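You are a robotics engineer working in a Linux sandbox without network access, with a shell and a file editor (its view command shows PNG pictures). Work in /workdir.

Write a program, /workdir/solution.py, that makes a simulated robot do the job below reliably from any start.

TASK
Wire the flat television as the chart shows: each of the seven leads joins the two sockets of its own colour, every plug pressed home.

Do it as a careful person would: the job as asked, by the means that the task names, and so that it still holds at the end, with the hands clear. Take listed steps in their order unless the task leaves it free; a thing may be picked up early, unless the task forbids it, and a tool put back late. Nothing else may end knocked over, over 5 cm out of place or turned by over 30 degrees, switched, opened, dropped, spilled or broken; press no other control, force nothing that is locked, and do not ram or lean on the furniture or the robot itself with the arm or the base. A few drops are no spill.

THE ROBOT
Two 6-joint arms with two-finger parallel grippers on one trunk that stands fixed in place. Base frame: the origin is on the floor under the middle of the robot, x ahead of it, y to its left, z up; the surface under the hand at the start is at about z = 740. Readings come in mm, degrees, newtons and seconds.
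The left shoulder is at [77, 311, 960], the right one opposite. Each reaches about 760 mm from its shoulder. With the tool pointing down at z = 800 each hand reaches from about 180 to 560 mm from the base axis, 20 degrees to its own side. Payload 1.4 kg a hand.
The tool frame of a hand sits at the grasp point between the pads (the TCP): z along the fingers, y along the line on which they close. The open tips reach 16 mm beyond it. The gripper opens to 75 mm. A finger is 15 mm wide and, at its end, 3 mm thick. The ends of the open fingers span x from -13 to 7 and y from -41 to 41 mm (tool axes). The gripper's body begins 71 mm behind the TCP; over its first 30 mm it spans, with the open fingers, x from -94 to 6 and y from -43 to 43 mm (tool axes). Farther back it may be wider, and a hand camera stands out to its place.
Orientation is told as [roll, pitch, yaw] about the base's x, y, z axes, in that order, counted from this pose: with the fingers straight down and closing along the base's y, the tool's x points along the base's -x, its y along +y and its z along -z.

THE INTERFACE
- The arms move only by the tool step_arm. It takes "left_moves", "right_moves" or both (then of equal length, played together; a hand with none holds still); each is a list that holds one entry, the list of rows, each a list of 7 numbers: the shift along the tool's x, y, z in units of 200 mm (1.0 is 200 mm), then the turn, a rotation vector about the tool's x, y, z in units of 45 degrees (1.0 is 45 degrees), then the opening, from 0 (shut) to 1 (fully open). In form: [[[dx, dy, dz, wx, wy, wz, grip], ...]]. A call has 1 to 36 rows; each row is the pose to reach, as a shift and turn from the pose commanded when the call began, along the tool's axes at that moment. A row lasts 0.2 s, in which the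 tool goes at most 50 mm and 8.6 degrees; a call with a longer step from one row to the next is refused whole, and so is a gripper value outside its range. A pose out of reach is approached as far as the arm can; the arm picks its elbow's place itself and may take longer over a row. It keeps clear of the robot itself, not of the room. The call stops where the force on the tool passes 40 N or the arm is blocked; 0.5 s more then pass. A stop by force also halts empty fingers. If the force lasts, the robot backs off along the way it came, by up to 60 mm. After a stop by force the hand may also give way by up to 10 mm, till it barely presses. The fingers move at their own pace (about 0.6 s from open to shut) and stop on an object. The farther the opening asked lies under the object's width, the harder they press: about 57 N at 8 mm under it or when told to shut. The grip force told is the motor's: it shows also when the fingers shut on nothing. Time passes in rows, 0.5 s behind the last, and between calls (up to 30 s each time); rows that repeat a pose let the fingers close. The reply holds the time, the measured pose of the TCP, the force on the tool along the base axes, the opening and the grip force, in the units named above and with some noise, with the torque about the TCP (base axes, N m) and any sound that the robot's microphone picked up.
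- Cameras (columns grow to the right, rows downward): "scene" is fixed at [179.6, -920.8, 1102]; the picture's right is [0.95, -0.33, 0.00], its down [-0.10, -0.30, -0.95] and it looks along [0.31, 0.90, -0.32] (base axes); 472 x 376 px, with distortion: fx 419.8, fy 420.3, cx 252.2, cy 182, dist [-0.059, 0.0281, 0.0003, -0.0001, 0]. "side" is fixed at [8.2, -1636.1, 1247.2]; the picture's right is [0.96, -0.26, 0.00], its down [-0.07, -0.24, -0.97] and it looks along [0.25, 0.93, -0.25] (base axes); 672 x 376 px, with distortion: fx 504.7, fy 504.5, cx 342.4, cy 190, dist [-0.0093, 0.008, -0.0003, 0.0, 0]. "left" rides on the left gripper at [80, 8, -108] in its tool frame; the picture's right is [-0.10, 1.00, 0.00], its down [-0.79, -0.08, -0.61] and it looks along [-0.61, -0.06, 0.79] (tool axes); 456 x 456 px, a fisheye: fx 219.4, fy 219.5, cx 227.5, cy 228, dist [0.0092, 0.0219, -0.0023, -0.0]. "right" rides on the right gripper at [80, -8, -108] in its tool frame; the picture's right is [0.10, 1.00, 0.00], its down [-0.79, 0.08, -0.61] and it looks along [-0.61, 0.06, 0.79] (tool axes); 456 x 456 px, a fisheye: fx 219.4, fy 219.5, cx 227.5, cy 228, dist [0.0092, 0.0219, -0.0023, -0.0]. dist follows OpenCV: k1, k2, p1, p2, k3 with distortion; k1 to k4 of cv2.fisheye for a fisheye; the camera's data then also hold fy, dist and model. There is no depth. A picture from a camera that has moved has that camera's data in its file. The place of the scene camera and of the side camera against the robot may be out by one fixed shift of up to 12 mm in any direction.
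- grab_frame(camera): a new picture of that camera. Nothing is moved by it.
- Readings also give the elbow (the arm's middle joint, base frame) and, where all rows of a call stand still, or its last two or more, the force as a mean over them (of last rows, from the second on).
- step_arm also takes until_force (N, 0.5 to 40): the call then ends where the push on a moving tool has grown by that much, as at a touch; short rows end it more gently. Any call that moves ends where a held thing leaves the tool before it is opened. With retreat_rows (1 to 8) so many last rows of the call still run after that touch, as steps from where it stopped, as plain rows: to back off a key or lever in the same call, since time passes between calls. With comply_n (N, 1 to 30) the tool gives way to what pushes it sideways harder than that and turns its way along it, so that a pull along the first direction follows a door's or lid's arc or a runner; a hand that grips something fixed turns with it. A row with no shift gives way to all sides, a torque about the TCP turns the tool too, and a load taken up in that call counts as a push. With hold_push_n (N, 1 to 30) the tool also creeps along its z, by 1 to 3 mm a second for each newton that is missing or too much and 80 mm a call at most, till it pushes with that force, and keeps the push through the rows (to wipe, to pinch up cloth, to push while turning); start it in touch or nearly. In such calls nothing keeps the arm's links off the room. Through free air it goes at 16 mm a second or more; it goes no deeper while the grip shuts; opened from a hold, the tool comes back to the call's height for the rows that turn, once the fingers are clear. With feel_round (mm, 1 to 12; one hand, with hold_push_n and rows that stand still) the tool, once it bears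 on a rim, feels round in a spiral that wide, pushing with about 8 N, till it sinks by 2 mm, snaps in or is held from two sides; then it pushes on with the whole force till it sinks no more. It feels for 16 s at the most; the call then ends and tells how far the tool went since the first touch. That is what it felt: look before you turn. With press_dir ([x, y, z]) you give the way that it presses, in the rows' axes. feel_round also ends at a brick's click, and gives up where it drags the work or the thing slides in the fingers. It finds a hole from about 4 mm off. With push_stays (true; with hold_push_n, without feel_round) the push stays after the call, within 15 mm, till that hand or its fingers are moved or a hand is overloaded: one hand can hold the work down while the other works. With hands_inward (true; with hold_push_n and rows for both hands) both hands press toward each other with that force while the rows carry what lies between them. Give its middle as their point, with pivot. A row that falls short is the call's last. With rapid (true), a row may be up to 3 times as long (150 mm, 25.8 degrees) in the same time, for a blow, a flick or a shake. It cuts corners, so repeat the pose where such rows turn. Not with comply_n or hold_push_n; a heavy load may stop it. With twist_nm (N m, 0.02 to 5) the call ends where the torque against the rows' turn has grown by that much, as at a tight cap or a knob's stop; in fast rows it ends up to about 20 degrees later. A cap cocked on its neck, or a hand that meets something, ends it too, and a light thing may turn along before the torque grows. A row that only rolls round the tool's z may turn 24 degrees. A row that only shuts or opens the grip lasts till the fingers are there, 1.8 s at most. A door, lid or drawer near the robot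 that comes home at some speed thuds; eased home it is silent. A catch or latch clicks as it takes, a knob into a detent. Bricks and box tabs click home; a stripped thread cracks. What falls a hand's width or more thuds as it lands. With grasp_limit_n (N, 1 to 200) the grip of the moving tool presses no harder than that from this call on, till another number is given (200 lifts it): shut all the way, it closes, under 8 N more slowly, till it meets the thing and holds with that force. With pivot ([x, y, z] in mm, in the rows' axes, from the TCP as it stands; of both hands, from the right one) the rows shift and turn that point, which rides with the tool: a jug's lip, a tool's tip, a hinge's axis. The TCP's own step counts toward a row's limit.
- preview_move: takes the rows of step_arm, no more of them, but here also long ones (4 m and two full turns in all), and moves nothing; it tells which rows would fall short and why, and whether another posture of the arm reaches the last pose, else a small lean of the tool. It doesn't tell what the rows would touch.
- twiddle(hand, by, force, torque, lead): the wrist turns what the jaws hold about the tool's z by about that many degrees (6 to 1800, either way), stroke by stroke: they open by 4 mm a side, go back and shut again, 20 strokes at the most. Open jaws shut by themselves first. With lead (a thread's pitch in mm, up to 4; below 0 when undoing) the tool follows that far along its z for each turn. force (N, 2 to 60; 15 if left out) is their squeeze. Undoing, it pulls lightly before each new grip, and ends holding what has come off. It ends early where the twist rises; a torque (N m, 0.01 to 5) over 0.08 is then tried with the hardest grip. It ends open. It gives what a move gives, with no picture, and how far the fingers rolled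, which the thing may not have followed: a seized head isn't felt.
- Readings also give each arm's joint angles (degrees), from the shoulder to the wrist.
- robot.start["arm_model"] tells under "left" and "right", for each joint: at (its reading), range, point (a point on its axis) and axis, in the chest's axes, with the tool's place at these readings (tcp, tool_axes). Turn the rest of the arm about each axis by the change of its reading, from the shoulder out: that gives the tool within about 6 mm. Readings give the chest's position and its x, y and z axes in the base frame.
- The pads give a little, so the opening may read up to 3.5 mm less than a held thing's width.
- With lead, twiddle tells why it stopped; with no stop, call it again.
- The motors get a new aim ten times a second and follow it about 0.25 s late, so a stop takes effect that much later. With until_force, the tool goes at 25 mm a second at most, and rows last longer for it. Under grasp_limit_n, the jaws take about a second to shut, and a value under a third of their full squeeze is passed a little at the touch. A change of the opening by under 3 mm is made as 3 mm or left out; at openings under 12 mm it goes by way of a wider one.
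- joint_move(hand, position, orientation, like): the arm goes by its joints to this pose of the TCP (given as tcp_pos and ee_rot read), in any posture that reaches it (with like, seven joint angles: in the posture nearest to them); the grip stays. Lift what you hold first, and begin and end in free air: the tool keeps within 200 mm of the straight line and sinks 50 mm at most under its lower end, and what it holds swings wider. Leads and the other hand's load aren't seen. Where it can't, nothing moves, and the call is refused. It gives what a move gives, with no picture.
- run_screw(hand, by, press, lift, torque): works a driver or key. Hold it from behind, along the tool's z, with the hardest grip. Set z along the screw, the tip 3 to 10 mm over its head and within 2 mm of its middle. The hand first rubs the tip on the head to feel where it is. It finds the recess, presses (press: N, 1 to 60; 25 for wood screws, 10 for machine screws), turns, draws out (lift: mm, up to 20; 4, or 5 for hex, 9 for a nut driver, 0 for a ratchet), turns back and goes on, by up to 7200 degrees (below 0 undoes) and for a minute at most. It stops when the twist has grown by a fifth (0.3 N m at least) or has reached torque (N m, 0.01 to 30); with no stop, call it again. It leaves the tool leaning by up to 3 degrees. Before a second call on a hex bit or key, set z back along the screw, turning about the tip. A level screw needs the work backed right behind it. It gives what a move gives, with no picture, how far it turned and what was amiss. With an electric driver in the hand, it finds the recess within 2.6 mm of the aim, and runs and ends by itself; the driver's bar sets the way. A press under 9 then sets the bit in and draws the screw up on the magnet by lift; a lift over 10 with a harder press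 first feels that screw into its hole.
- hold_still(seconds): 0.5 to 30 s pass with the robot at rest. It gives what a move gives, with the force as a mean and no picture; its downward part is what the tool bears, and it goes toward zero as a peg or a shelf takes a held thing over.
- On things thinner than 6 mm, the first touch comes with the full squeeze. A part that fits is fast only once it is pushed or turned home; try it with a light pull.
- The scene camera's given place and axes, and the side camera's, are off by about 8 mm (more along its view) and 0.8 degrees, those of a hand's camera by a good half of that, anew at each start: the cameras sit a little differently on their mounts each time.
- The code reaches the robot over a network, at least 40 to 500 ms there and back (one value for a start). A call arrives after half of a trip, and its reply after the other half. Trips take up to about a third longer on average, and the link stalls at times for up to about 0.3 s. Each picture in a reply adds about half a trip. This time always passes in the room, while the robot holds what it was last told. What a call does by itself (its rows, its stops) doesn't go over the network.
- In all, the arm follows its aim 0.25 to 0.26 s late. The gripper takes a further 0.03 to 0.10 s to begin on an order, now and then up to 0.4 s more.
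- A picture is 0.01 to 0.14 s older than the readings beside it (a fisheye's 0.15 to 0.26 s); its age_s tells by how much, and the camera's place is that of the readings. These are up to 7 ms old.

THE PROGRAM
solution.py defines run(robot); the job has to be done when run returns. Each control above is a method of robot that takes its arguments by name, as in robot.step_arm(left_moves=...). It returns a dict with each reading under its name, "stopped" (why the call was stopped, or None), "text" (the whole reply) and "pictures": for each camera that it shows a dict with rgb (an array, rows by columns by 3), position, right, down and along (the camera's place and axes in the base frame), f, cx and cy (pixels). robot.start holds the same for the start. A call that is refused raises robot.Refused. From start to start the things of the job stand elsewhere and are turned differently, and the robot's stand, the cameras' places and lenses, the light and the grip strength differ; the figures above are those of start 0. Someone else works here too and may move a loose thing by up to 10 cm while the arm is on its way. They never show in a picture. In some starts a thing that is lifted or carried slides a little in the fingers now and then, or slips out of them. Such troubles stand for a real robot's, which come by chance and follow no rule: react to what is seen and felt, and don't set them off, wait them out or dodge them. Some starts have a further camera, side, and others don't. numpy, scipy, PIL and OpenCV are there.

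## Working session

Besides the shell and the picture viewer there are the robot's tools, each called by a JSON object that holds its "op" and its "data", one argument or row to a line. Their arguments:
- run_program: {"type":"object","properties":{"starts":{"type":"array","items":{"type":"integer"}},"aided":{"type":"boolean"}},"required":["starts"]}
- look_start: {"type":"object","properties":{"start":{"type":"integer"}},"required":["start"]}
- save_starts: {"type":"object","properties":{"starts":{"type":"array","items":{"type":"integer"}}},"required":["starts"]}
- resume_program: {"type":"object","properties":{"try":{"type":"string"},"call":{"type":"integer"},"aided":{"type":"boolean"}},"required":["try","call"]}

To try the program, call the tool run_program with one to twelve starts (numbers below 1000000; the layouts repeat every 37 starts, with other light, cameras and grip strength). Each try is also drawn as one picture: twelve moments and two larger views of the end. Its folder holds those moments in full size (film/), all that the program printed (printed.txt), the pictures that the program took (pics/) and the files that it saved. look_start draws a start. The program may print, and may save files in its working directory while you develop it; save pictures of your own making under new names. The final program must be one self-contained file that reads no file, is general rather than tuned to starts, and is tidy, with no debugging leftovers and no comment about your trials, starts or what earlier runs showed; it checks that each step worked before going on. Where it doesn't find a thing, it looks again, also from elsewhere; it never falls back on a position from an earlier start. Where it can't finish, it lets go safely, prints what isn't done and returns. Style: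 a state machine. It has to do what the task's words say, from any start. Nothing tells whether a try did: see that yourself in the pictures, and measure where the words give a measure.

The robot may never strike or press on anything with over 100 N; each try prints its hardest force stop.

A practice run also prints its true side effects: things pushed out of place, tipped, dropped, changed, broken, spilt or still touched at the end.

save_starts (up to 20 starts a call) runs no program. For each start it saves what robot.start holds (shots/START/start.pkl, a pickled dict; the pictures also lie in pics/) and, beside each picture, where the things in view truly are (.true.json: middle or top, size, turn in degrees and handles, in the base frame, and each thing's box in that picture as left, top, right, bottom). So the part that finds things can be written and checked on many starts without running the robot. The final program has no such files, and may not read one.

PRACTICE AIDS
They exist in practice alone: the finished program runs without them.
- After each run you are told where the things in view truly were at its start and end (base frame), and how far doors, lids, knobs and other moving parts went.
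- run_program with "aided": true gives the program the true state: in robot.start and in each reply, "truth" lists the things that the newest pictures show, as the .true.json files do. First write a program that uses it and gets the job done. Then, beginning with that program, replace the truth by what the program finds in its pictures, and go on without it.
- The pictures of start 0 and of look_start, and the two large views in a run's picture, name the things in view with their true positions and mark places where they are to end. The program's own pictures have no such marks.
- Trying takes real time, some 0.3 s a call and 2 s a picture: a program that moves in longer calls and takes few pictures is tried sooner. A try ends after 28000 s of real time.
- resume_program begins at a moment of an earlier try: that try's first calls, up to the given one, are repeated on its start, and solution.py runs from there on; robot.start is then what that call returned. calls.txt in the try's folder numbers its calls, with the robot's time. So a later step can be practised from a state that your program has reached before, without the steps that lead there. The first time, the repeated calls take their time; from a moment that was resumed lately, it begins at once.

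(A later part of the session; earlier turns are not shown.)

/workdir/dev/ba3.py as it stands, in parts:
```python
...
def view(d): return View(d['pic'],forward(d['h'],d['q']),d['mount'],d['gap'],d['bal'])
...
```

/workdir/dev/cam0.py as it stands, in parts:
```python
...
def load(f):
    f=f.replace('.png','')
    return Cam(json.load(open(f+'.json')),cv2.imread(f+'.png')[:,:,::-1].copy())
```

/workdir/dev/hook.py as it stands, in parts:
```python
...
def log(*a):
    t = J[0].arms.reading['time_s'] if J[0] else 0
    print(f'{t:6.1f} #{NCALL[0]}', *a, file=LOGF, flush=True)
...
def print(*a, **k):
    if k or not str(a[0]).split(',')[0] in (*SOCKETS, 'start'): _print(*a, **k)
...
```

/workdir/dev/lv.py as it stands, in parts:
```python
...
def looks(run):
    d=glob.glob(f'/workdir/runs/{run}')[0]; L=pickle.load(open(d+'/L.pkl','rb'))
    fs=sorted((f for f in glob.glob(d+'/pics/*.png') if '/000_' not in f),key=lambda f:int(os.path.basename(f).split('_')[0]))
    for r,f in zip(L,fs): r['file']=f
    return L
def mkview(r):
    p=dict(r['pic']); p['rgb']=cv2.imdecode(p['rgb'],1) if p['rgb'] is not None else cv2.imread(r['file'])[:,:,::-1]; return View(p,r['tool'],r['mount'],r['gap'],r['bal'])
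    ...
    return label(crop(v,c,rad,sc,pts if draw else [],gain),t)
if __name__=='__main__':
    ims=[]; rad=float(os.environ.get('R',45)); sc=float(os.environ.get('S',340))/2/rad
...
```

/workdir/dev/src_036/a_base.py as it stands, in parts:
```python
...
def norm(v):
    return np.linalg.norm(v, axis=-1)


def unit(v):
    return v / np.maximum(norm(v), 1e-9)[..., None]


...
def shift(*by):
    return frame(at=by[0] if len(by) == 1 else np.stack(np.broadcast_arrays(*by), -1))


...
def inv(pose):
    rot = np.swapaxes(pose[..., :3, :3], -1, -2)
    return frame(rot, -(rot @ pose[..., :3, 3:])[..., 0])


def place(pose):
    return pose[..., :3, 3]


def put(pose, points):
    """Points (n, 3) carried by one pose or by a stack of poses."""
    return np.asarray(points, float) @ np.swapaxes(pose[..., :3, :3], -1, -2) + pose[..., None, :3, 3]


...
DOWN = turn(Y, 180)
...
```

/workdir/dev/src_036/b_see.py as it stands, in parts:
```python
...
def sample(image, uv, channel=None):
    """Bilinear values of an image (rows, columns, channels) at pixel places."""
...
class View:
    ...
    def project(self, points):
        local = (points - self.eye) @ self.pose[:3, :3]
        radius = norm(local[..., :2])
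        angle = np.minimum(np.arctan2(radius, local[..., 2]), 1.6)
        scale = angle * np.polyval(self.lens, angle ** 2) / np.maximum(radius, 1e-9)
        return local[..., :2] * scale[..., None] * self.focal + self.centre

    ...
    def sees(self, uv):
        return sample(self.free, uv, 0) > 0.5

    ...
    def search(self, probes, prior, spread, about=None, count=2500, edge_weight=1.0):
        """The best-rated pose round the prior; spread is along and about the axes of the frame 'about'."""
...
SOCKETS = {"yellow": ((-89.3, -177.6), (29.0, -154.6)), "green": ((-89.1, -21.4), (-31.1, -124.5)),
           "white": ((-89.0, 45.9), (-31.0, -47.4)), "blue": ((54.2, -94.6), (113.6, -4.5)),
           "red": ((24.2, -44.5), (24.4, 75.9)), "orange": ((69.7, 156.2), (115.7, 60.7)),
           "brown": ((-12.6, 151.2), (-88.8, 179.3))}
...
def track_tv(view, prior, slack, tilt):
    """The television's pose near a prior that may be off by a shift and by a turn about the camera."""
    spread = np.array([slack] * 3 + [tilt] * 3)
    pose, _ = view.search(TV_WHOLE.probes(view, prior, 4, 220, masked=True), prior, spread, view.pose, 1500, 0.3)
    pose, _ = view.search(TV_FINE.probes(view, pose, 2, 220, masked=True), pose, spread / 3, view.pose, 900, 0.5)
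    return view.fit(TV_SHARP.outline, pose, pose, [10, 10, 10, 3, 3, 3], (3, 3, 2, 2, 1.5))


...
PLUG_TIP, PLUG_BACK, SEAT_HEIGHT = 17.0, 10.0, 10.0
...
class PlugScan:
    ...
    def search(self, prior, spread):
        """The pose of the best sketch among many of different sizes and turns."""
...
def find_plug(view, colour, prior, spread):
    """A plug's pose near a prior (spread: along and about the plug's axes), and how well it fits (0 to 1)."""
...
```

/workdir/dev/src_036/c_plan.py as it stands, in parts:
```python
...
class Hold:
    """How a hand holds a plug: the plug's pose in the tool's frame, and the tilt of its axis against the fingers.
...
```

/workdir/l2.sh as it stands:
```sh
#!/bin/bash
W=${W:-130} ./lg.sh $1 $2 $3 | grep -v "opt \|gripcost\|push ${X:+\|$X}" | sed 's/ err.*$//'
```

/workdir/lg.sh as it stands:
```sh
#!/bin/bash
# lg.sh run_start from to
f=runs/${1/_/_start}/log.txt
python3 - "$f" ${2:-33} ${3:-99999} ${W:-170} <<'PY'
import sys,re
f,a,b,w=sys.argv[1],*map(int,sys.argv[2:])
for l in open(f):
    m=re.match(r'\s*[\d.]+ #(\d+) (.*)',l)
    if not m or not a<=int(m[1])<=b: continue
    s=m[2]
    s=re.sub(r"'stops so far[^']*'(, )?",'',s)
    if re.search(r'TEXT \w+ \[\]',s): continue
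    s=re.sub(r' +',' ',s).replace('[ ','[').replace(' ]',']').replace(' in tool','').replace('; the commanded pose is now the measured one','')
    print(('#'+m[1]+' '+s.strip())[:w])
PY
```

```bash
cd /workdir && sed -n '/^class Hold/,/^class Berth/p' src/c_plan.py; cat dev/hook.py | head -120
```

```text
class Hold:
    """How a hand holds a plug: the plug's pose in the tool's frame, and the tilt of its axis against the fingers.

    A plug is seated with a hold on its body.  The other hand can take it from there by its tongue, and hand it back.
    A hold may prove unfit to "seat" the plug, to "pass" it on, or to "hang" the lead from.
    """

    def __init__(self, plug, unfit=()):
        self.plug, self.unfit = plug, unfit
        self.tilt = np.degrees(np.arctan2(plug[0, 2], plug[2, 2]))
        self.wide = abs(roll_between(turn(Y, self.tilt), plug)) < 45
        self.front = put(inv(plug), [FINGER[3]])[0, 2]
        self.part = "body" if 0 < self.tilt < 105 and self.front < 11 else None
        if self.tilt < 0 and self.front > 6.5:
            self.part = "tongue"

    @classmethod
    @cache
    def usual(cls, wide, tilt):
        slant = abs(tilt - TONGUE_TILT)
        steepness = ramp(abs(tilt), 90, FLAT_TILT)
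        middle = (17 + slant / 10, 0, 7.5) if slant < 12 else (2 + 1.5 * steepness, 0, 10.5 + 2 * steepness)
        return cls(shift(middle) @ turn(Y, tilt) @ turn(Z, 0 if wide else 90))

    def squared(self, wide):
        """This hold once the pads have shut flat on the plug."""
        return Hold(shift(place(self.plug) * [1, 0, 1]) @ turn(Y, self.tilt) @ turn(Z, 0 if wide else 90))

    def unfit_to(self, *uses):
        return Hold(self.plug, self.unfit + uses)

    def suits(self, wanted, slack=0):
        """Whether this hold does for the one that is wanted."""
        aside = norm(place(inv(wanted.plug) @ self.plug)[:2])
        if "seat" in self.unfit or self.part != wanted.part or aside > 7 + slack:
            return False
        if self.part == "tongue":
            return self.front < 15
        return (self.wide == wanted.wide and -3 - slack < self.front < 8.5 + slack
                and 0.7 < self.tilt / wanted.tilt < 1.2 + slack / 20)

    def fills(self, gap):
        """Whether the fingers' gap is what it should be with this hold."""
        low = (10 if self.wide else 4.2) if self.part == "tongue" else (13.6 if self.wide else 10.5)
        return low < gap < (16.8 if self.wide else 13.6)

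    def outlet(self, tool):
        """Where the cable leaves the plug, and in which direction."""
        plug = tool @ self.plug
        return place(plug) - PLUG_BACK * plug[..., :3, 2], -plug[..., :3, 2]

    def draping(self, tool):
        """The cost of an attitude in which the cable has to bend far, or would come to rest on the hand."""
        up, angle = tool[..., 2, :3], np.radians(abs(self.tilt) - 10)
        clear = up @ [np.sign(self.tilt) * np.cos(angle), 0, -np.sin(angle)]
        clear = clear + np.clip((abs(self.tilt) - FLAT_TILT) / 55, 0, 0.7)
        return lack(clear, 0.7) + 0.15 * np.square(up[..., 1]) + 0.25 * lack(1 - self.outlet(tool)[1][..., 2], 1)

    def winding(self, tool, end):
        """The cost of the cable's other end lying behind the fingers, so that it might wind round one (0 to 1)."""
        x, _, z = np.moveaxis(unit(put(inv(tool), end[..., None, :])[..., 0, :] - place(self.plug)), -1, 0)
        x = x * np.sign(self.tilt)
        behind = np.clip(np.arctan2(z, x), -np.pi / 2, 0.17)
        return np.square(ramp(x * np.cos(behind) + z * np.sin(behind), 0.62, 1))

    def far(self, tool, colour):
        """The far plug's pose when it hangs free."""
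        start, way = self.outlet(tool)
        angle = np.arccos(np.clip(-way[..., 2:], -1, 1))
        drop = cable_length(colour) + PLUG_BACK - 2 * BEND * (1 - np.cos(angle / 2))
        at = start + unit(way * [1, 1, 0]) * 2 * BEND * np.sin(angle / 2) - drop * Z
        rot = turn(unit(np.cross(way, -Z)), np.degrees(angle[..., 0])) @ tool @ self.plug @ turn(X, 180)
        return frame(rot[..., :3, :3], at)


@cache
def route(holds, goals, kinked, depth=5):
    """How the hands get from their holds to seating the plugs: the effort, and the take that comes first, if any.

    A goal is the hand and the hold that seat a plug.  A take is (hand, hold, hanging): that hand takes the plug that
    hangs from the other hand, or the one in its fingers.
    """
    if not goals:
        return 0, None
    routes, loose, easy = [(np.inf, None)], len(goals) == 2, Hold.usual(False, EASY_TILT)
    for hand, own, offered in zip(HANDS, holds, holds[::-1]):
        takes, body = [], dict(goals[::-1]).get(hand, easy)
        hangs = loose and offered and "hang" not in offered.unfit
        if hand == goals[0][0] and own and own.suits(body) and (hangs or not loose):
            routes.append((route((None, offered)[::SIDE[hand]], goals[1:], kinked, 2)[0], None))
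        if offered and offered.part and "pass" not in offered.unfit:
            other_part = body if offered.part == "tongue" else Hold.usual(True, TONGUE_TILT)
            takes.append((0.2 if loose else 0.25, other_part, None))
        if hangs:
            takes.append((0.35 + 0.3 * kinked, easy, offered))
        if hangs and body.tilt > STEEP_TILT + 1:
            takes.append((0.4 + 0.9 * kinked, body, offered))
        for effort, hold, kept in takes if depth else ():
            rest = route((hold, kept)[::SIDE[hand]], goals, kinked, depth - 1)[0]
            routes.append((effort + 0.15 * bool(own) + rest, (hand, hold, bool(kept))))
    return min(routes, key=lambda way: way[0])


def pressing(hand, q, point, force):
    """How far the joints' aims have to lead for a force at a point."""
    return np.degrees(force @ jacobian(hand, q, point)[:3] / JOINT_STIFFNESS)


class Berth:


# ---- development hooks
import pickle, time, traceback
np.set_printoptions(precision=1, suppress=True, linewidth=200)
LOGF = open('log.txt', 'w'); LOOKS = []; J = [None]; NCALL = [0]; CAP = [99999]; WALL = Counter()
def log(*a):
    t = J[0].arms.reading['time_s'] if J[0] else 0
    print(f'{t:6.1f} #{NCALL[0]}', *a, file=LOGF, flush=True)
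class Proxy:
    def __init__(s, r): s.r = r; s.start = r.start; s.Refused = r.Refused; s.truth = r.start.get('truth')
    def __getattr__(s, n):
        def f(**k):
            if NCALL[0] >= CAP[0]: raise KeyError('cap')
            t0 = time.time(); rep = getattr(s.r, n)(**k); NCALL[0] += 1; WALL[n] += time.time() - t0; WALL['n' + n] += 1
            if rep.get('truth'): s.truth = rep['truth']
            odd = [l for l in rep['text'].split('\n') if l and not l.startswith(('time_s', 'left_', 'right_', 'chest', 'stops so far', 'left joints allow', 'right joints allow', 'head pan'))]
            if odd and n != 'grab_frame': log('   TEXT', n, odd)
            return rep
        return f
_look = Arms.look
def look(s, h):
    v = _look(s, h); p = dict(s.picture); p['rgb'] = None
    v.rec = dict(n=NCALL[0], h=h, pic=p, tool=v.tool, mount=s.mount[h], gap=v.gap, bal=s.balance[h], fits=[], truth=s.robot.truth, state=STATE[0], colour=J[0].colour, tv=J[0].room.tv)
    LOOKS.append(v.rec); return v
Arms.look = look
_fp = find_plug
def find_plug(view, colour, prior, spread):
    pose, f = _fp(view, colour, prior, spread); view.rec['fits'].append(('plug', colour, prior, np.array(spread), pose, f))
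    T = [np.array(t['centre']) for t in view.rec['truth'] or [] if t['name'] == colour + ' plug']
    c = put(pose, [(0, 0, 3.5)])[0]
    log('   plug', view.rec['h'][0], f'{f:.2f}', 'in tool', place(inv(view.tool) @ pose), round(Hold(inv(view.tool) @ pose).tilt), round(roll_between(turn(Y, Hold(inv(view.tool) @ pose).tilt), inv(view.tool) @ pose)), 'd', untwist(inv(prior) @ pose), 'err', min((c - t for t in T), key=norm) if T else '')
    return pose, f
_fl = find_lead
def find_lead(view, colour, *a, **k):
    p, sc = _fl(view, colour, *a, **k); view.rec['fits'].append(('lead', colour, p, sc))
    if sc > .3: log('   lead', colour, round(sc, 2), p[0], p[-1])
    return p, sc
_ft = find_tv
def find_tv(view, *a):
    p, f = _ft(view, *a); view.rec['fits'].append(('tv', p, f)); log('   tv', round(f, 2), untwist(p)); return p, f
_op = optimise
def optimise(cost, centre, *a):
    t = time.process_time(); x, c = _op(cost, centre, *a)
    if c > .3: log('   opt', len(x), round(c, 2), x if len(x) < 7 else '', round(time.process_time() - t, 1))
    return x, c
STATE = ['']
def wrap(cls, name, after=None, state=False):
    f = getattr(cls, name)
    def g(s, *a, **k):
        if state: STATE[0] = name; log(name.upper(), s.colour, s.hand, round(s.wanted.tilt) if s.wanted and name[:4] == 'take' else '', s.berth.name if s.berth and name != 'recover' else '', {h: (round(v.tilt), round(v.front), 'wn'[not v.wide]) for h, v in s.holds.items()})
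        try: r = f(s, *a, **k)
        except Setback as e:
            if state: log('SETBACK', e)
            raise
        if after: after(s, r, *a)
        return r
    g.__name__ = name; setattr(cls, name, g)
for n in ('survey', 'fetch', 'take_hanging', 'take_over', 'seat', 'release', 'unplug', 'lay_down', 'recover', 'finish', 'inspect'):
    if hasattr(Job, n): wrap(Job, n, state=True)
def true_plug(j, near):
    T = [t for t in j.arms.robot.truth or [] if t['name'] == j.colour + ' plug']
    return min(T, key=lambda t: norm(np.array(t['centre']) - near)) if T else None
def _sight(s, r):
    b = s.berth
    LOOKS[-1]['fits'].append(('tv', s.seen_tv, 1)); LOOKS[-1]['berth'] = (b.hand, b.colour, b.index, b.yaw, b.hold.tilt)
    pl = s.arms.tool(b.hand) @ s.holds[b.hand].plug
    p = inv(b.mouth(s.seen_tv)) @ pl @ inv(inv(b.mouth(s.seen_tv)) @ frame(b.seated(s.seen_tv)[:3, :3]))
    t = true_plug(s, place(pl))
    log('  tip', r[0], 'h %.1f' % (r[0][2] - r[0][0] * r[1][2] / r[1][0]), 'rot', untwist(p)[3:], *(('true', b.mouth(s.seen_tv)[:3, :3].T @ (t['centre'] + 13.5 * pl[:3, 2] - place(b.mouth(s.seen_tv))), t['yaw'], t['tilt']) if t else ()))
wrap(Job, 'sight', _sight)
wrap(Job, 'press', lambda s, r: log(' PRESS', r))
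wrap(Job, 'enter', lambda s, r, aim, leans: log(' ENTER', aim, leans, put(inv(s.berth.mouth(s.seen_tv)) @ s.arms.tool(s.berth.hand) @ s.holds[s.berth.hand].plug, [PLUG_TIP * Z])[0], bool(r)))
wrap(Arms, 'grip', lambda s, r, h, o: log('  grip', h, o, 'gap', s.gap(h), 'z', place(s.tool(h))))
wrap(Arms, 'push', lambda s, r, h, *st: log('  push', st[-1][2], 'F', np.array(s.reading[h + '_force'])))
wrap(Job, 'plan_offer', lambda s, r, *a: log('  offer %.2f' % r[0], place(r[1]).round(), np.round(attitude_angles(r[1]))))
wrap(Job, 'plan_grip', lambda s, r, *a: log('  gripcost %.2f' % r[0]))
wrap(Job, 'plan_pass', lambda s, r, *a: log('  pass %.2f' % r[0], place(r[1]).round(), np.round(attitude_angles(r[1])), np.round(attitude_angles(r[2]))))
wrap(Job, 'plan_pick', lambda s, r, h, *a: r[0] < 9 and log('  pick', h, '%.2f' % r[0], place(r[1]).round(), round(r[2].tilt), r[2].wide))
wrap(Job, 'plan_lowering', lambda s, r, h, *a: log('  lower', h, place(r).round(), np.round(attitude_angles(r))))
wrap(Job, 'feel', lambda s, r, *a: log(' FEEL', s.depth))
wrap(Job, 'rise', lambda s, r, h: log('  rise lag', norm(put(s.arms.tool(h), [0 * Z, CAMERA]) - put(forward(h, s.arms.aim[h] - s.arms.sag[h]), [0 * Z, CAMERA]))))
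_play = Arms.play
def play(s, rows, *a):
    try: _play(s, rows, *a)
    finally:
        if 'other arm' in s.reading['text']:
            P = {h: Posture(h, np.array(rows[h]) if h in rows else s.aim[h][None], 20) for h in HANDS}
            log('   ARMS dist', P['left'].distance(P['right'].balls, RADII).round())
Arms.play = play
def devrun(robot, main):
    t = time.process_time(); J[0] = Job(Proxy(robot))
    try: main(J[0])
    except Exception as e: print(repr(e)[:150]); log(traceback.format_exc())
    pickle.dump(LOOKS, open('L.pkl', 'wb'))
    print('seated', len(J[0].room.seated), 'cpu', round(time.process_time() - t)); log('WALL', {k: round(v) for k, v in WALL.items()})
_print = print
def print(*a, **k):
    if k or not str(a[0]).split(',')[0] in (*SOCKETS, 'start'): _print(*a, **k)
LAYOUTS = {0: [('blu', 357, 267), ('blu', 600, 248), ('bro', 500, -335), ('bro', 706, -254), ('ora', 306, 286), ('ora', 524, 391), ('red', 470, -473), ('red', 712, -388), ('yel', 410, 295), ('yel', 666, 287)], 1: [('blu', 308, 380), ('blu', 533, 285), ('bro', 353, -213), ('bro', 565, -275), ('ora', 354, 487), ('ora', 595, 489), ('red', 315, -370), ('red', 570, -340), ('yel', 194, 406), ('yel', 450, 393)], 2: [('blu', 271, 285), ('blu', 514, 280), ('bro', 195, -192), ('bro', 387, -302), ('ora', 304, 448), ('ora', 534, 521), ('red', 299, -326), ('red', 546, -392), ('yel', 200, 376), ('yel', 455, 357)], 3: [('blu', 180, 354), ('blu', 423, 362), ('bro', 206, -185), ('bro', 423, -224), ('ora', 198, 542), ('ora', 440, 535), ('red', 380, -278), ('red', 636, -276), ('yel', 210, 389), ('yel', 466, 374)], 4: [('blu', 384, 263), ('blu', 627, 252), ('bro', 384, -377), ('bro', 604, -354), ('ora', 297, 327), ('ora', 518, 424), ('red', 472, -375), ('red', 728, -390), ('yel', 380, 311), ('yel', 637,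 297)], 5: [('blu', 202, 419), ('blu', 440, 364), ('bro', 307, -204), ('bro', 524, -246), ('ora', 201, 559), ('ora', 439, 517), ('red', 192, -275), ('red', 446, -244), ('yel', 306, 376), ('yel', 560, 370)], 6: [('blu', 231, 300), ('blu', 474, 318), ('bro', 389, -269), ('bro', 572, -145), ('ora', 201, 378), ('ora', 425, 468), ('red', 300, -302), ('red', 536, -399), ('yel', 298, 335), ('yel', 551, 376)], 7: [('blu', 256, 404), ('blu', 497, 367), ('bro', 309, -254), ('bro', 528, -283), ('ora', 401, 548), ('ora', 641, 518), ('red', 241, -363), ('red', 496, -333), ('yel', 227, 456), ('yel', 480, 414)], 8: [('blu', 275, 352), ('blu', 518, 356), ('bro', 281, -154), ('bro', 469, -271), ('ora', 391, 533), ('ora', 629, 491), ('red', 339, -317), ('red', 589, -264), ('yel', 342, 315), ('yel', 583, 402)], 9: [('blu', 332, 345), ('blu', 573, 311), ('bro', 526, -340), ('bro', 712, -221), ('ora', 329, 491), ('ora', 570, 465), ('red', 372, -355), ('red', 627, -383), ('yel', 337, 389), ('yel', 592, 359)], 10: [('blu', 414, 292), ('blu', 657, 276), ('bro', 296, -233), ('bro', 509, -287), ('ora', 480, 440), ('ora', 719, 406), ('red', 377, -330), ('red', 629, -283), ('yel', 281, 304), ('yel', 535, 335)], 11: [('blu', 393, 267), ('blu', 636, 271), ('bro', 461, -334), ('bro', 674, -274), ('ora', 448, 325), ('ora', 688, 292), ('red', 429, -430), ('red', 663, -326), ('yel', 293, 312), ('yel', 536, 234)], 12: [('blu', 435, 329), ('blu', 653, 427), ('bro', 429, -265), ('bro', 650, -257), ('ora', 281, 400), ('ora', 521, 427), ('red', 340, -361), ('red', 596, -367), ('yel', 409, 400), ('yel', 653, 322)], 13: [('blu', 302, 396), ('blu', 544, 368), ('bro', 296, -231), ('bro', 514, -193), ('ora', 398, 607), ('ora', 609, 489), ('red', 444, -226), ('red', 671, -343), ('yel', 422, 421), ('yel', 678, 420)],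 14: [('blu', 285, 349), ('blu', 528, 340), ('bro', 266, -243), ('bro', 486, -221), ('ora', 405, 438), ('ora', 645, 438), ('red', 405, -327), ('red', 657, -370), ('yel', 396, 358), ('yel', 541, 525)], 15: [('blu', 458, 318), ('blu', 697, 270), ('bro', 383, -230), ('bro', 581, -322), ('ora', 405, 431), ('ora', 644, 464), ('red', 405, -310), ('red', 659, -339), ('yel', 524, 370), ('yel', 766, 285)], 16: [('blu', 190, 387), ('blu', 433, 401), ('bro', 243, -229), ('bro', 462, -203), ('ora', 219, 618), ('ora', 443, 526), ('red', 382, -272), ('red', 637, -289), ('yel', 367, 428), ('yel', 604, 527)], 17: [('blu', 404, 246), ('blu', 647, 239), ('bro', 306, -314), ('bro', 520, -370), ('ora', 305, 344), ('ora', 544, 315), ('red', 396, -350), ('red', 644, -411), ('yel', 424, 295), ('yel', 658, 193)], 18: [('blu', 368, 380), ('blu', 611, 364), ('bro', 281, -149), ('bro', 493, -158), ('ora', 193, 547), ('ora', 434, 533), ('red', 327, -268), ('red', 572, -340), ('yel', 204, 389), ('yel', 447, 472)], 19: [('blu', 339, 286), ('blu', 581, 314), ('bro', 448, -288), ('bro', 668, -269), ('ora', 324, 432), ('ora', 559, 488), ('red', 320, -308), ('red', 576, -287), ('yel', 338, 341), ('yel', 576, 436)]}
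def layout(robot):
    mine = {(t['name'][:3], int(t['centre'][0]), int(t['centre'][1])) for t in robot.start.get('truth') or []}
    return max(LAYOUTS, key=lambda k: len(mine & set(LAYOUTS[k])))
_fh = find_hands
def find_hands(views, skew, slack):
    s, f = _fh(views, skew, slack); log('   hands %.2f' % f, 'skew', skew, '->', s, 'giver in tool', put(inv(views[0].tool), [place(views[1].tool) + s])[0])
    views[0].rec['hands'] = (s, f); return s, f
```

View /workdir/v/a.png

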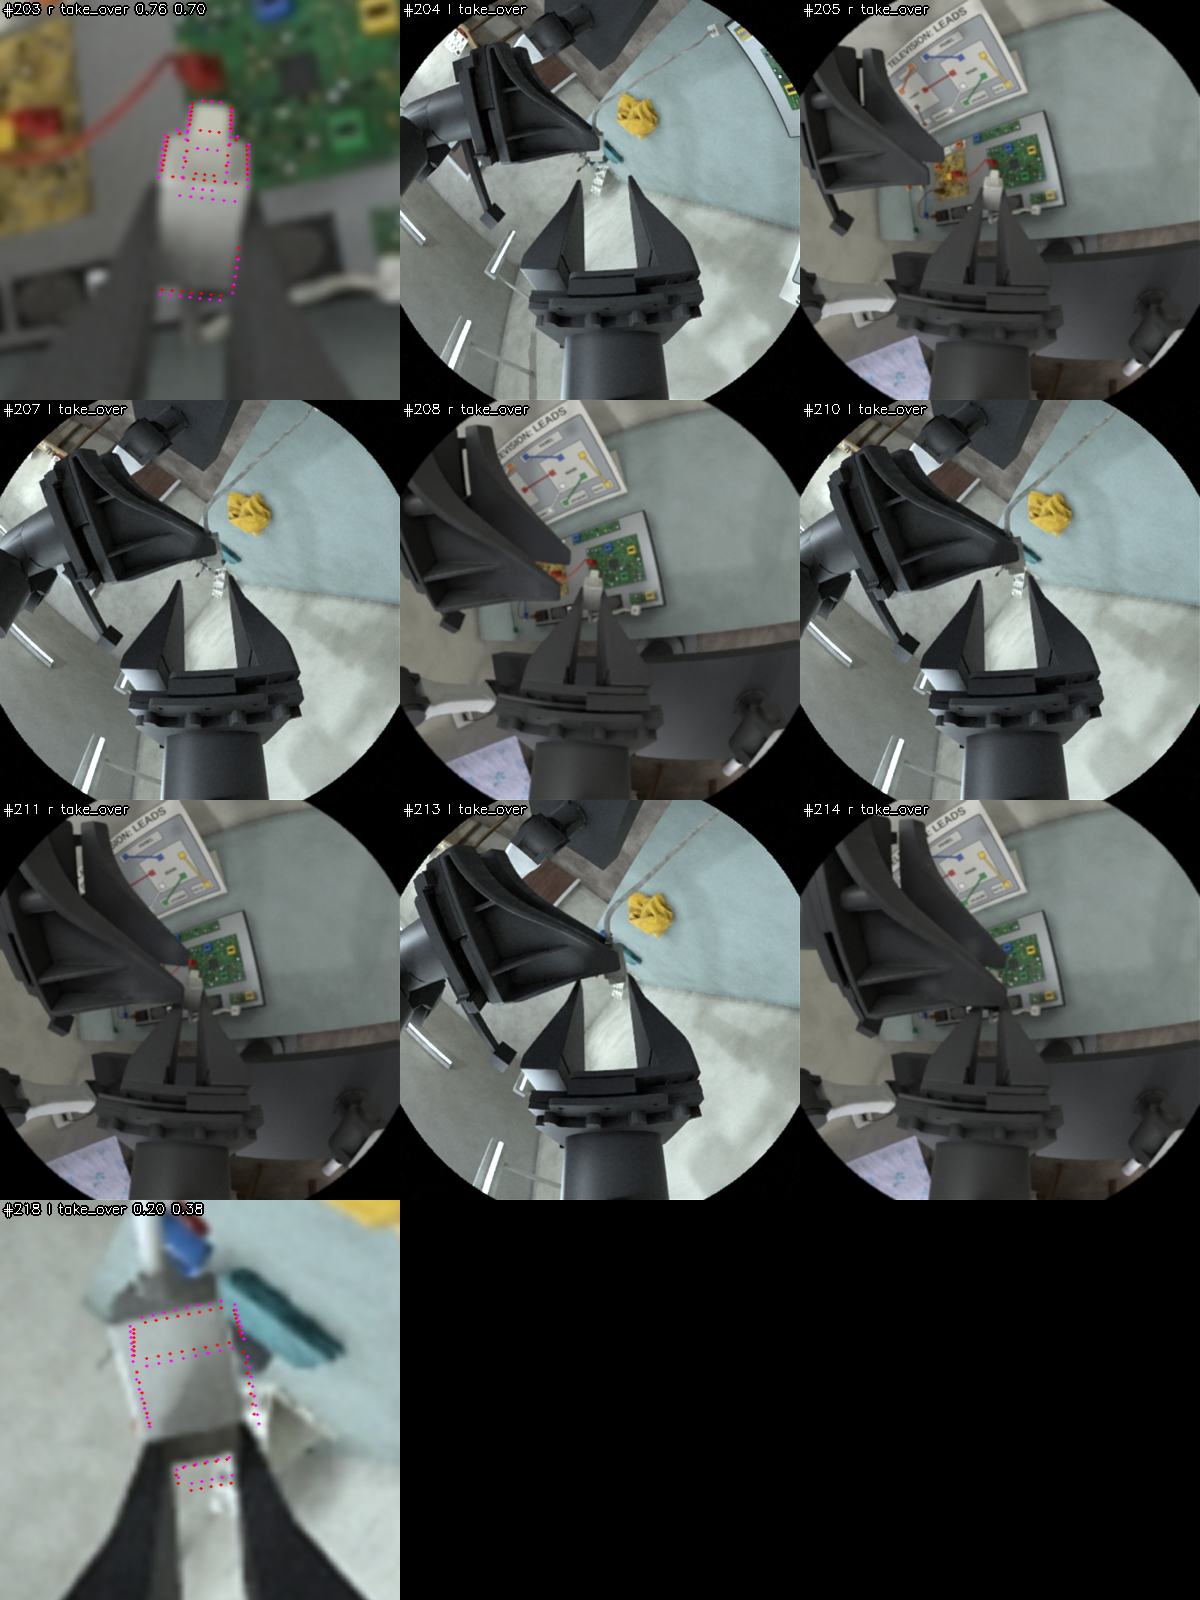

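```bash
cd /workdir && X="tip \|opt" ./l2.sh 036_42 670 690 | cut -c1-200 | head -30; grep -n "STAND\b\|STAND =" src/*.py | head -3; python - <<'E'
import re,glob,numpy as np
P=[];O=[]
for f in sorted(glob.glob('runs/03[56]_*/log.txt')):
    anch=False
    for l in open(f):
        if ' FETCH ' in l: anch=False
        if ' RELEASE ' in l: anch=True
        if ' UNPLUG ' in l: anch=False
        m=re.search(r'(pass|offer) ([\d.]+) \[([^\]]*)\]',l)
        if m and not anch: (P if m[1]=='pass' else O).append([float(x) for x in m[3].split()])
for A in (P,O):
    A=np.array(A); print(len(A)); print(np.percentile(A,[0,5,25,50,75,95,100],axis=0).round().T)
E
```

```text
#670 rise lag [11.8 12.2]
#670 FETCH brown left ('left', ('brown', 0), -90, False) {}
#672 lead brown 0.98 [305.1 -197.9 744.] [516.8 -242.9 744.]
#672 pick right 1.35 [308. -198. 759.] 87 False
#672 pick right 0.67 [533. -246. 759.] -80 False
#675 lead brown 0.96 [511.4 -236.6 744.] [421.8 -221.6 744.]
#675 plug r 0.89 [26.4 2.5 65.7] -81 87 d [0.3 1.7 7.7 -2.4 0.2 -1.4]
#675 pick right 0.66 [536. -242. 759.] -80 False
#677 plug r 0.93 [26.5 -5.3 36.3] -79 89 d [-2.1 1. -1.8 1.6 0.1 0.7]
#679 plug r 0.88 [19.6 0.2 20.6] -82 90 d [0.1 0.4 -0.4 -1.1 0.1 0.5]
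#681 plug r 0.88 [18.8 -0.1 9.7] -82 90 d [0.4 -0.5 0.5 -0.5 0.1 0.2]
#682 grip right 0 gap 5.1 z [535.5 -243.2 760.4]
#684 TEXT step_arm ['heard: thud', 'stopped in row 9 (right hand): the held thing left the tool']
#686 SETBACK a move was stopped (stopped in row 9 (right hand): the held thing left the tool)
#686 RECOVER brown left {'right': (-82, 14, 'n')}
#687 grip right 26 gap 25.9 z [489.6 -233.8 948.7]
#687 FETCH brown left ('left', ('brown', 0), -90, False) {}
#689 lead brown 0.97 [328.8 -205.5 744.] [540.3 -251.3 744.]
#689 pick right 1.21 [336. -207. 757.] 65 False
#689 pick right 0.66 [557. -254. 759.] -80 False
src/c_plan.py:14:STAND = (-200, -435, 0), (168, 435, 846)
src/c_plan.py:127:        return np.minimum.reduce([points[..., 2] - TABLE_Z * table, tv, chart, box_distance(points, *STAND), trunk])
src/c_plan.py:318:        return lack(aims.margin, 4) + 2 * lack((box_distance(aims.balls, *STAND) - RADII).min(-1), 26)
176
[[ 193.  216.  253.  307.  341.  438.  517.]
 [-220. -120.  -49.   -6.   50.  126.  284.]
 [1023. 1046. 1062. 1079. 1093. 1116. 1138.]]
405
[[ 177.  292.  334.  355.  387.  452.  540.]
 [-352. -177.  -66.  -25.   32.  163.  293.]
 [1044. 1077. 1096. 1117. 1145. 1179. 1312.]]
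```

```bash
cd /workdir && cat > dev/t_refit.py <<'E'
from lv import *
import sys
rows=[]
for d in sorted(glob.glob('/workdir/runs/03[456]_*')):
    L=pickle.load(open(d+'/L.pkl','rb'))
    for r in L:
        F=[f for f in r['fits'] if f[0]=='plug']
        for a,b in zip(F,F[1:]):
            if max(a[3][:2])<1.01 and max(b[3][:2])==3 and min(b[3][:2])==.5:
                eye=place(r['tool']@r['mount']); way=unit(place(a[2])-eye)
                da,db=place(a[4]-a[2]),place(b[4]-b[2])
                H=[Hold(inv(r['tool'])@p) for p in (a[2],a[4],b[4])]
                print(os.path.basename(d),r['n'],r['state'][:6],a[1][:3],'dbt',max(a[3][:2]),'f %.2f %.2f'%(a[5],b[5]),'along %.1f %.1f'%(da@way,db@way),'across %.1f %.1f'%(norm(np.cross(da,way)),norm(np.cross(db,way))),'tilt',[round(h.tilt) for h in H])
E
cd dev && python t_refit.py | cut -c1-130 > /tmp/o.txt; wc -l /tmp/o.txt; head -70 /tmp/o.txt
```

```text
364 /tmp/o.txt
034_start0 47 fetch gre dbt 0.7 f 0.81 0.75 along 3.8 3.8 across 0.2 0.2 tilt [-59, -59, -58]
034_start0 176 fetch gre dbt 0.7 f 0.54 0.57 along -3.2 -4.7 across 0.3 0.3 tilt [87, 87, 87]
034_start0 469 take_o gre dbt 0.7 f 0.79 0.73 along -2.8 -4.2 across 1.0 1.0 tilt [52, 52, 53]
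034_start0 694 take_o whi dbt 0.7 f 0.71 0.53 along 2.5 5.2 across 0.6 0.9 tilt [-90, -90, -87]
034_start0 725 seat whi dbt 0.5 f 0.49 0.26 along -0.3 23.6 across 4.4 2.9 tilt [52, 52, 37]
034_start0 1144 fetch yel dbt 0.7 f 0.72 0.75 along -2.1 -3.3 across 0.0 0.1 tilt [76, 76, 76]
034_start11 47 fetch blu dbt 0.7 f 0.76 0.78 along 2.8 3.5 across 0.9 0.9 tilt [99, 99, 101]
034_start11 64 take_o blu dbt 0.7 f 0.81 0.82 along 1.6 1.7 across 1.4 1.5 tilt [-90, -90, -87]
034_start11 223 take_o ora dbt 0.7 f 0.53 0.67 along -2.6 -4.6 across 0.4 0.5 tilt [51, 51, 51]
034_start11 264 fetch red dbt 0.7 f 0.72 0.74 along 0.4 0.1 across 2.1 1.9 tilt [86, 86, 87]
034_start11 399 take_o whi dbt 0.7 f 0.92 0.89 along -2.2 -3.9 across 2.3 2.2 tilt [52, 52, 55]
034_start11 475 fetch gre dbt 0.7 f 0.92 0.94 along -2.3 -3.0 across 0.9 0.9 tilt [-84, -83, -83]
034_start11 506 take_o gre dbt 0.7 f 0.59 0.77 along -1.9 -1.6 across 0.9 0.2 tilt [-83, -83, -78]
034_start11 560 fetch yel dbt 0.7 f 0.85 0.85 along 3.8 4.4 across 0.3 0.3 tilt [-82, -82, -81]
034_start11 607 take_o yel dbt 0.7 f 0.87 0.87 along 2.9 4.2 across 0.1 0.1 tilt [63, 63, 62]
034_start11 622 take_o yel dbt 0.7 f 0.82 0.82 along -2.4 -1.7 across 2.5 2.4 tilt [-90, -90, -91]
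034_start11 624 take_o yel dbt 0.7 f 0.90 0.90 along 1.3 1.5 across 1.7 1.8 tilt [-91, -91, -89]
034_start14 227 take_o whi dbt 0.7 f 0.86 0.53 along 1.7 12.5 across 1.1 0.5 tilt [-90, -90, -97]
034_start14 381 fetch blu dbt 0.7 f 0.66 0.67 along -2.0 -3.4 across 0.4 0.4 tilt [88, 88, 88]
034_start14 383 take_o blu dbt 0.7 f 0.73 0.82 along 2.4 3.5 across 0.2 0.2 tilt [88, 88, 85]
034_start14 415 take_o blu dbt 0.7 f 0.79 0.77 along -3.4 -3.9 across 2.7 2.6 tilt [52, 52, 53]
034_start14 510 fetch yel dbt 0.7 f 0.93 0.92 along -2.9 -3.8 across 0.4 0.4 tilt [85, 85, 86]
034_start14 528 take_o yel dbt 0.7 f 0.91 0.95 along -2.2 -4.5 across 0.3 0.3 tilt [62, 62, 61]
034_start14 640 fetch ora dbt 0.7 f 0.62 0.66 along -3.7 -4.8 across 0.2 0.4 tilt [110, 111, 112]
034_start15 49 fetch blu dbt 0.7 f 0.67 0.61 along 2.4 2.9 across 0.4 0.6 tilt [89, 88, 86]
034_start15 68 take_o blu dbt 0.7 f 0.79 0.73 along 2.1 3.0 across 0.9 1.0 tilt [-90, -91, -94]
034_start15 485 take_o whi dbt 0.7 f 0.54 0.38 along 2.8 -0.3 across 2.0 0.3 tilt [81, 82, 95]
034_start15 500 take_o whi dbt 0.7 f 0.64 0.53 along 0.1 2.6 across 2.8 2.7 tilt [-90, -90, -87]
034_start15 502 take_o whi dbt 0.7 f 0.64 0.80 along -5.9 -4.2 across 1.5 1.5 tilt [-87, -88, -90]
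034_start15 517 take_o whi dbt 0.7 f 0.79 0.76 along -1.9 -2.8 across 0.6 0.5 tilt [52, 52, 53]
034_start15 589 fetch gre dbt 0.7 f 0.77 0.75 along 2.8 2.7 across 0.2 0.2 tilt [99, 99, 97]
034_start15 671 take_o gre dbt 0.7 f 0.78 0.89 along -2.6 -4.3 across 1.9 1.6 tilt [52, 52, 56]
034_start15 700 fetch yel dbt 0.7 f 0.75 0.82 along 2.1 1.1 across 0.7 0.5 tilt [93, 94, 97]
034_start15 717 take_o yel dbt 0.7 f 0.67 0.70 along 2.2 3.0 across 1.4 1.5 tilt [-90, -90, -87]
034_start16 53 fetch gre dbt 0.7 f 0.61 0.62 along -2.6 -8.9 across 0.6 2.1 tilt [60, 60, 46]
034_start16 162 take_o whi dbt 0.7 f 0.43 0.33 along 3.1 8.0 across 0.4 0.6 tilt [48, 48, 48]
034_start16 179 take_o whi dbt 0.7 f 0.77 0.83 along -2.8 -2.1 across 1.3 1.2 tilt [-90, -91, -92]
034_start16 546 fetch blu dbt 0.7 f 0.50 0.51 along -4.3 -5.2 across 2.5 2.5 tilt [92, 91, 91]
034_start16 633 fetch ora dbt 0.7 f 0.64 0.67 along -4.5 -5.6 across 0.4 0.2 tilt [86, 86, 88]
034_start16 635 take_o ora dbt 0.7 f 0.73 0.75 along 2.1 3.0 across 0.2 0.2 tilt [88, 88, 88]
034_start16 699 take_o ora dbt 0.7 f 0.86 0.86 along -2.3 -2.5 across 0.2 0.2 tilt [-90, -90, -90]
034_start16 921 take_o bro dbt 0.7 f 0.96 0.95 along -3.0 -3.4 across 1.8 1.8 tilt [-90, -90, -89]
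034_start16 941 take_o bro dbt 0.7 f 0.59 0.63 along 2.4 10.5 across 0.9 2.1 tilt [40, 40, 51]
034_start16 943 take_o bro dbt 0.7 f 0.71 0.74 along -3.6 -5.6 across 0.4 0.2 tilt [51, 51, 55]
034_start16 958 take_o bro dbt 0.7 f 0.46 0.50 along -3.5 -4.4 across 2.7 2.6 tilt [-90, -90, -89]
034_start16 1174 fetch bro dbt 0.7 f 0.60 0.76 along 3.5 5.0 across 0.4 0.6 tilt [83, 84, 91]
034_start16 1176 take_o bro dbt 0.7 f 0.63 0.66 along 2.7 0.9 across 0.2 0.2 tilt [91, 91, 85]
034_start16 1505 fetch bro dbt 0.7 f 0.77 0.79 along 2.2 2.8 across 2.0 2.1 tilt [-91, -91, -90]
034_start17 574 take_o whi dbt 0.7 f 0.81 0.63 along -2.0 -4.1 across 0.9 1.2 tilt [52, 52, 51]
034_start17 618 take_o red dbt 0.7 f 0.91 0.90 along 2.0 2.4 across 1.2 1.2 tilt [-91, -91, -93]
034_start17 620 take_o red dbt 0.7 f 0.82 0.88 along -2.2 -2.6 across 0.2 0.2 tilt [-93, -93, -93]
034_start17 706 fetch bro dbt 0.7 f 0.93 0.84 along 0.9 1.0 across 1.8 1.8 tilt [-83, -83, -85]
034_start18 49 fetch gre dbt 0.7 f 0.85 0.72 along -2.2 -3.8 across 0.2 0.2 tilt [-83, -83, -89]
034_start18 146 fetch whi dbt 0.7 f 0.29 0.42 along 5.8 11.6 across 0.5 2.1 tilt [-93, -92, -75]
034_start18 164 take_o whi dbt 0.7 f 0.88 0.79 along -2.2 -3.7 across 0.3 0.2 tilt [61, 61, 58]
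034_start18 179 take_o whi dbt 0.7 f 0.91 0.95 along -2.6 -1.8 across 1.2 1.2 tilt [-90, -90, -91]
034_start18 263 take_o red dbt 0.7 f 0.85 0.83 along 3.6 4.4 across 0.3 0.4 tilt [86, 86, 86]
034_start18 359 fetch blu dbt 0.7 f 0.74 0.65 along -4.2 -6.0 across 0.1 0.3 tilt [87, 87, 86]
034_start18 361 take_o blu dbt 0.7 f 0.88 0.88 along 4.0 4.9 across 0.2 0.2 tilt [86, 86, 86]
034_start18 589 fetch yel dbt 0.7 f 0.94 0.94 along -2.7 -3.0 across 0.2 0.2 tilt [-84, -84, -83]
034_start18 676 take_o yel dbt 0.7 f 0.94 0.94 along -2.5 -3.6 across 2.7 2.1 tilt [51, 51, 58]
034_start18 772 fetch ora dbt 0.7 f 0.69 0.72 along -3.8 -6.2 across 1.0 1.0 tilt [87, 87, 88]
034_start18 774 take_o ora dbt 0.7 f 0.73 0.72 along 3.0 3.3 across 0.2 0.2 tilt [88, 87, 86]
034_start19 75 fetch gre dbt 0.7 f 0.68 0.69 along -2.9 -5.2 across 3.3 3.1 tilt [57, 57, 60]
034_start19 182 take_o whi dbt 0.7 f 0.89 0.80 along -3.3 -4.0 across 1.4 1.3 tilt [-90, -90, -92]
034_start19 301 take_o whi dbt 0.7 f 0.66 0.75 along -3.1 -6.3 across 2.0 0.3 tilt [-82, -82, -72]
034_start19 316 take_o whi dbt 0.7 f 0.82 0.74 along 0.3 0.4 across 3.8 3.7 tilt [52, 52, 51]
034_start19 375 seat whi dbt 0.5 f 0.27 0.47 along 0.9 3.5 across 6.1 0.2 tilt [49, 49, 57]
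034_start19 452 take_o gre dbt 0.7 f 0.79 0.88 along 2.0 -0.9 across 1.4 1.0 tilt [-90, -90, -83]
034_start19 499 take_o gre dbt 0.7 f 0.91 0.91 along -1.1 -1.6 across 2.0 1.2 tilt [52, 52, 60]
```

```bash
cd /workdir && sed -n '/^LEAD_LENGTH/,$p' src/b_see.py
```

```text
LEAD_LENGTH = {"brown": 221, "orange": 242, "blue": 243, "white": 245, "green": 243, "red": 256, "yellow": 256}
TRACE_STEP = 7.0


def level(angle):
    """Level unit vectors with these headings."""
    angle = np.radians(angle)
    return np.stack([np.cos(angle), np.sin(angle), np.zeros_like(angle)], -1)


def colour_at(view, colour, points):
    uv = view.project(points)
    return sample(view.cues, uv, CUES.index(colour)) * view.sees(uv)


def plug_likeness(view, colour, points):
    """How much a plug of this colour seems to lie at each point."""
    ring = level(np.arange(0, 360, 30.0))
    core, edge, around = (points[..., None, :] + radius * ring for radius in (4, 11, 24))
    likeness = np.sort(colour_at(view, colour, core), -1)[..., 2:].mean(-1)
    likeness -= np.sort(colour_at(view, colour, around), -1)[..., 9]
    if colour in ("orange", "brown"):
        chroma = np.ptp(sample(view.rgb, view.project(np.concatenate([core, edge], -2))), axis=-1).max(-1)
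        chroma /= np.median(sample(view.rgb, view.project(around))[..., 1], -1) + 0.05
        likeness *= ramp(chroma, *((0.5, 0.7) if colour == "orange" else (0.7, 0.5)))
    return ramp(likeness, 0, 0.2 if colour == "white" else 0.6)


def cable_likeness(view, colour, points, across):
    """How much a cable of this colour seems to run through each point."""
    if colour == "brown":
        # So thin, brown shows little hue; but no other cable is both warmer and less red than the ground.
        uv = view.project(points + np.multiply.outer([0, 6, -6], across))
        on, *beside = np.log(sample(view.rgb, uv) + 0.05)
        red, green, blue = np.moveaxis(on - beside, -1, 0)
        ridge = np.minimum(red - blue, 0.25 * (red - blue) - red) / 0.1
        ridge *= ramp(red - green - 1.2 * (green - blue), 0.2, 0.05)
        return np.tanh(np.maximum(ridge, 0)).mean(0) ** 2 * view.sees(uv[0])
    offsets = (0, 5, -5, 11, -11) if colour == "white" else (0, 5, -5)
    on, *beside = colour_at(view, colour, points + np.multiply.outer(offsets, across))
    return np.tanh(np.maximum(on - np.sort(beside, 0)[len(beside) // 2], 0) / (0.1 if colour == "white" else 0.3))


def flat_ground(points):
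    return points * [1, 1, 0] + TABLE_Z * Z


def trace_cable(view, colour, plug, whole, ground):
    """The likeliest course of a cable that leaves this plug, whole or a stretch, and its score (0 to 1)."""
    angle = np.arange(0, 360, 4.0)
    paths, score = np.tile(plug - 5 * Z, (len(angle), 1, 1)), np.zeros(len(angle))
    steps = round((LEAD_LENGTH[colour] - 5 if whole else 90) / TRACE_STEP)
    for step in range(steps):
        bends = np.array([-16, -7, 0, 7, 16]) if step > 1 else np.zeros(1)
        angle, score = (angle[:, None] + bends).ravel(), (score[:, None] - (bends / 35) ** 2).ravel()
        paths = np.repeat(paths, len(bends), 0)
        head = ground(paths[:, -1] + TRACE_STEP * level(angle)) + 4 * Z
        paths = np.concatenate([paths, head[:, None]], 1)
        if 1 < step < steps - 2:
            score += cable_likeness(view, colour, head, level(angle + 90))
            order = np.argsort(-score)
            _, first = np.unique(np.round(np.c_[head[:, :2] / 1.2, angle / 8])[order], axis=0, return_index=True)
            keep = order[np.sort(first)[:250]]
            paths, angle, score = paths[keep], angle[keep], score[keep]
    score = score / (steps - 4)
    if whole:
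        ends = paths[:, -1, None] + 5 * Z + level(angle)[:, None] * [[-7], [0], [7]]
        score *= 0.7 + 0.3 * plug_likeness(view, colour, ends).max(1)
    return paths[np.argmax(score)], score.max()


def find_lead(view, colour, allowed, ground=flat_ground, whole=True, decoys=()):
    """A lying lead's course from a plug on, and its score.

    allowed(points) tells where it may lie, and ground(points) sets points down on what lies under them.
    It starts in plain view and within an arm's reach, and not at one of the decoys, which proved to be something else.
    """
    grid = np.stack(np.meshgrid(np.arange(130, 800, 3.0), np.arange(-700, 740, 3.0), 0, indexing="ij"), -1)
    grid = ground(grid[:, :, 0]) + 9 * Z
    smooth = ndimage.uniform_filter(colour_at(view, colour, grid), 3)
    spots = grid[(smooth > ndimage.uniform_filter(smooth, 13) + 0.06) & allowed(grid) & (norm(grid - view.eye) < 600)]
    likeness = plug_likeness(view, colour, spots) * (np.hypot(spots[:, 0] - 60, np.abs(spots[:, 1]) - 300) < 590)
    for decoy in decoys:
        likeness = likeness * (norm(spots - decoy) > 25)
    best = None, 0.0
    for _ in range(5):
        if likeness.max(initial=0) < 0.3 or best[1] > 0.9:
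            break
        near = norm(spots - spots[np.argmax(likeness)])
        plug = np.average(spots[near < 16], 0, likeness[near < 16] ** 3)
        path, score = trace_cable(view, colour, plug, whole, ground)
        score *= (0.6 + 0.4 * likeness.max()) * (0.7 + 0.3 * allowed(path).mean() if whole else 1)
        best = max(best, (path, score), key=lambda found: found[1])
        likeness = likeness * (near > 20)
    return best


def lying_plug(path, yaw=0, pitch=0):
    """The pose of the plug at the start of a lead's course, if it lies on a narrow face, turned aside and down."""
    return shift(path[0] + 4 * Z) @ turn(Z, heading(path[0] - path[4]) + yaw) @ turn(Y, 90 + pitch) @ turn(Z, 90)


def find_lying_plug(view, colour, path):
    """That plug's pose and fit in a picture from close by; a kinked cable may have turned it any way."""
    plug, score = find_plug(view, colour, lying_plug(path), (4, 4, 4, 5, 8, 45))
    for pitch, yaw in product((0, 45), (0, 72, -72, 144, -144)):
        if score < 0.6:
            other, fit = find_plug(view, colour, lying_plug(path, yaw, pitch), (7, 7, 7, 22, 22, 60))
            plug, score = max((plug, score), (other, fit - 0.15), key=lambda found: found[1])
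    return plug, score


def at_height(view, plug, height):
    """One picture hardly shows how far off a plug is: the plug moved a little along the line of sight, to a height."""
    way = unit(place(plug) - view.eye)
    return shift(way * np.clip(height - plug[2, 3], -4, 4) / way[2]) @ plug


def clutter(view, colour, points):
    """How much of other leads lies at each point of the table."""
    uv = view.project(points)
    cues = sample(view.cues, uv)
    others = [i for i, name in enumerate(HUES) if HUES[name] != HUES.get(colour)]
    white = cues[..., CUES.index("white")]
    white = ramp(white - np.median(white), 0.1, 0.25) * (colour != "white")
    foreign = cues[..., CUES.index(colour)] < 0.5 + (colour == "white")
    return np.maximum(cues[..., others].max(-1) * foreign, white) * view.sees(uv)
```

```bash
cd /workdir && cat > dev/t_insp.py <<'E'
from lv import *
import re,sys
from multiprocessing import Pool
def feat(view,colour,socket):
    seated = socket @ shift(SEAT_HEIGHT * Z) @ DOWN
    lines = np.array([[(x, y, 0) for y in (-3.5, 0, 3.5)] for x in (0, -6.5, 6.5)])
    uv = view.project(put(socket, lines[:, None] + np.array([*product((-1.5, 0, 1.5), (-1.5, 0, 1.5), [0])])[:, None]))
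    slot, *rims = sample(view.rgb, uv).max(-1).mean(-1)
    return view.sees(uv).all(), (slot/np.minimum(*rims)).min(), find_plug(view, colour, seated, (1, 1, 1, 2, 2, 2))[1]
def one(d):
    name=os.path.basename(d); L=looks(name); ev=[]
    for l in open(d+'/log.txt'):
        m=re.search(r"#(\d+) RELEASE \w+ \w+ \('\w+', \('(\w+)', (\d)\)",l)
        if m: ev.append((int(m[1]),(m[2],int(m[3]))))
    out=[]; sv=[r for r in L if r['state']=='survey' and any(f[0]=='tv' for f in r['fits'])]
    for r in [r for r in L if r['state']=='inspect'][1::2]+sv[2::4]+[r for r in L if r['state']=='fetch'][::9][:0]:
        v=mkview(r); tv,f=track_tv(v,r['tv'],5,1.2) if r['state']!='survey' else [x[1:] for x in r['fits'] if x[0]=='tv'][0]
        if f<.4: continue
        seated={k for n,k in ev if n<r['n']}
        for c in SOCKETS:
            for i in (0,1):
                s=tv@shift(*SOCKETS[c][i],0)
                out.append((name,r['n'],c,i,(c,i) in seated,norm(place(s)-v.eye),unit(v.eye-place(s))[2],*feat(v,c,s)))
    return out
if __name__=='__main__':
    R=sum(Pool(2).map(one,sorted(glob.glob('/workdir/runs/03[56]_*'))),[])
    pickle.dump(R,open('/tmp/insp.pkl','wb'))
E
cd dev && time python t_insp.py && python - <<'E'
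import pickle,numpy as np
np.set_printoptions(precision=2,suppress=True,linewidth=150)
R=pickle.load(open('/tmp/insp.pkl','rb'))
for c in ('green','white','red','blue','yellow','orange','brown'):
  for s in (True,False):
    A=np.array([r[8:] for r in R if r[2]==c and r[4]==s and r[7] and r[5]<340])
    print(c,s,len(A),'ratio',np.percentile(A[:,0],[0,3,10,50,90,97,100]),'fit',np.percentile(A[:,1],[0,3,10,50,90,97,100]))
E
```

```text
real	1m14.052s
user	2m13.952s
sys	0m2.369s
Traceback (most recent call last):
  File "<stdin>", line 7, in <module>
IndexError: too many indices for array: array is 1-dimensional, but 2 were indexed
```

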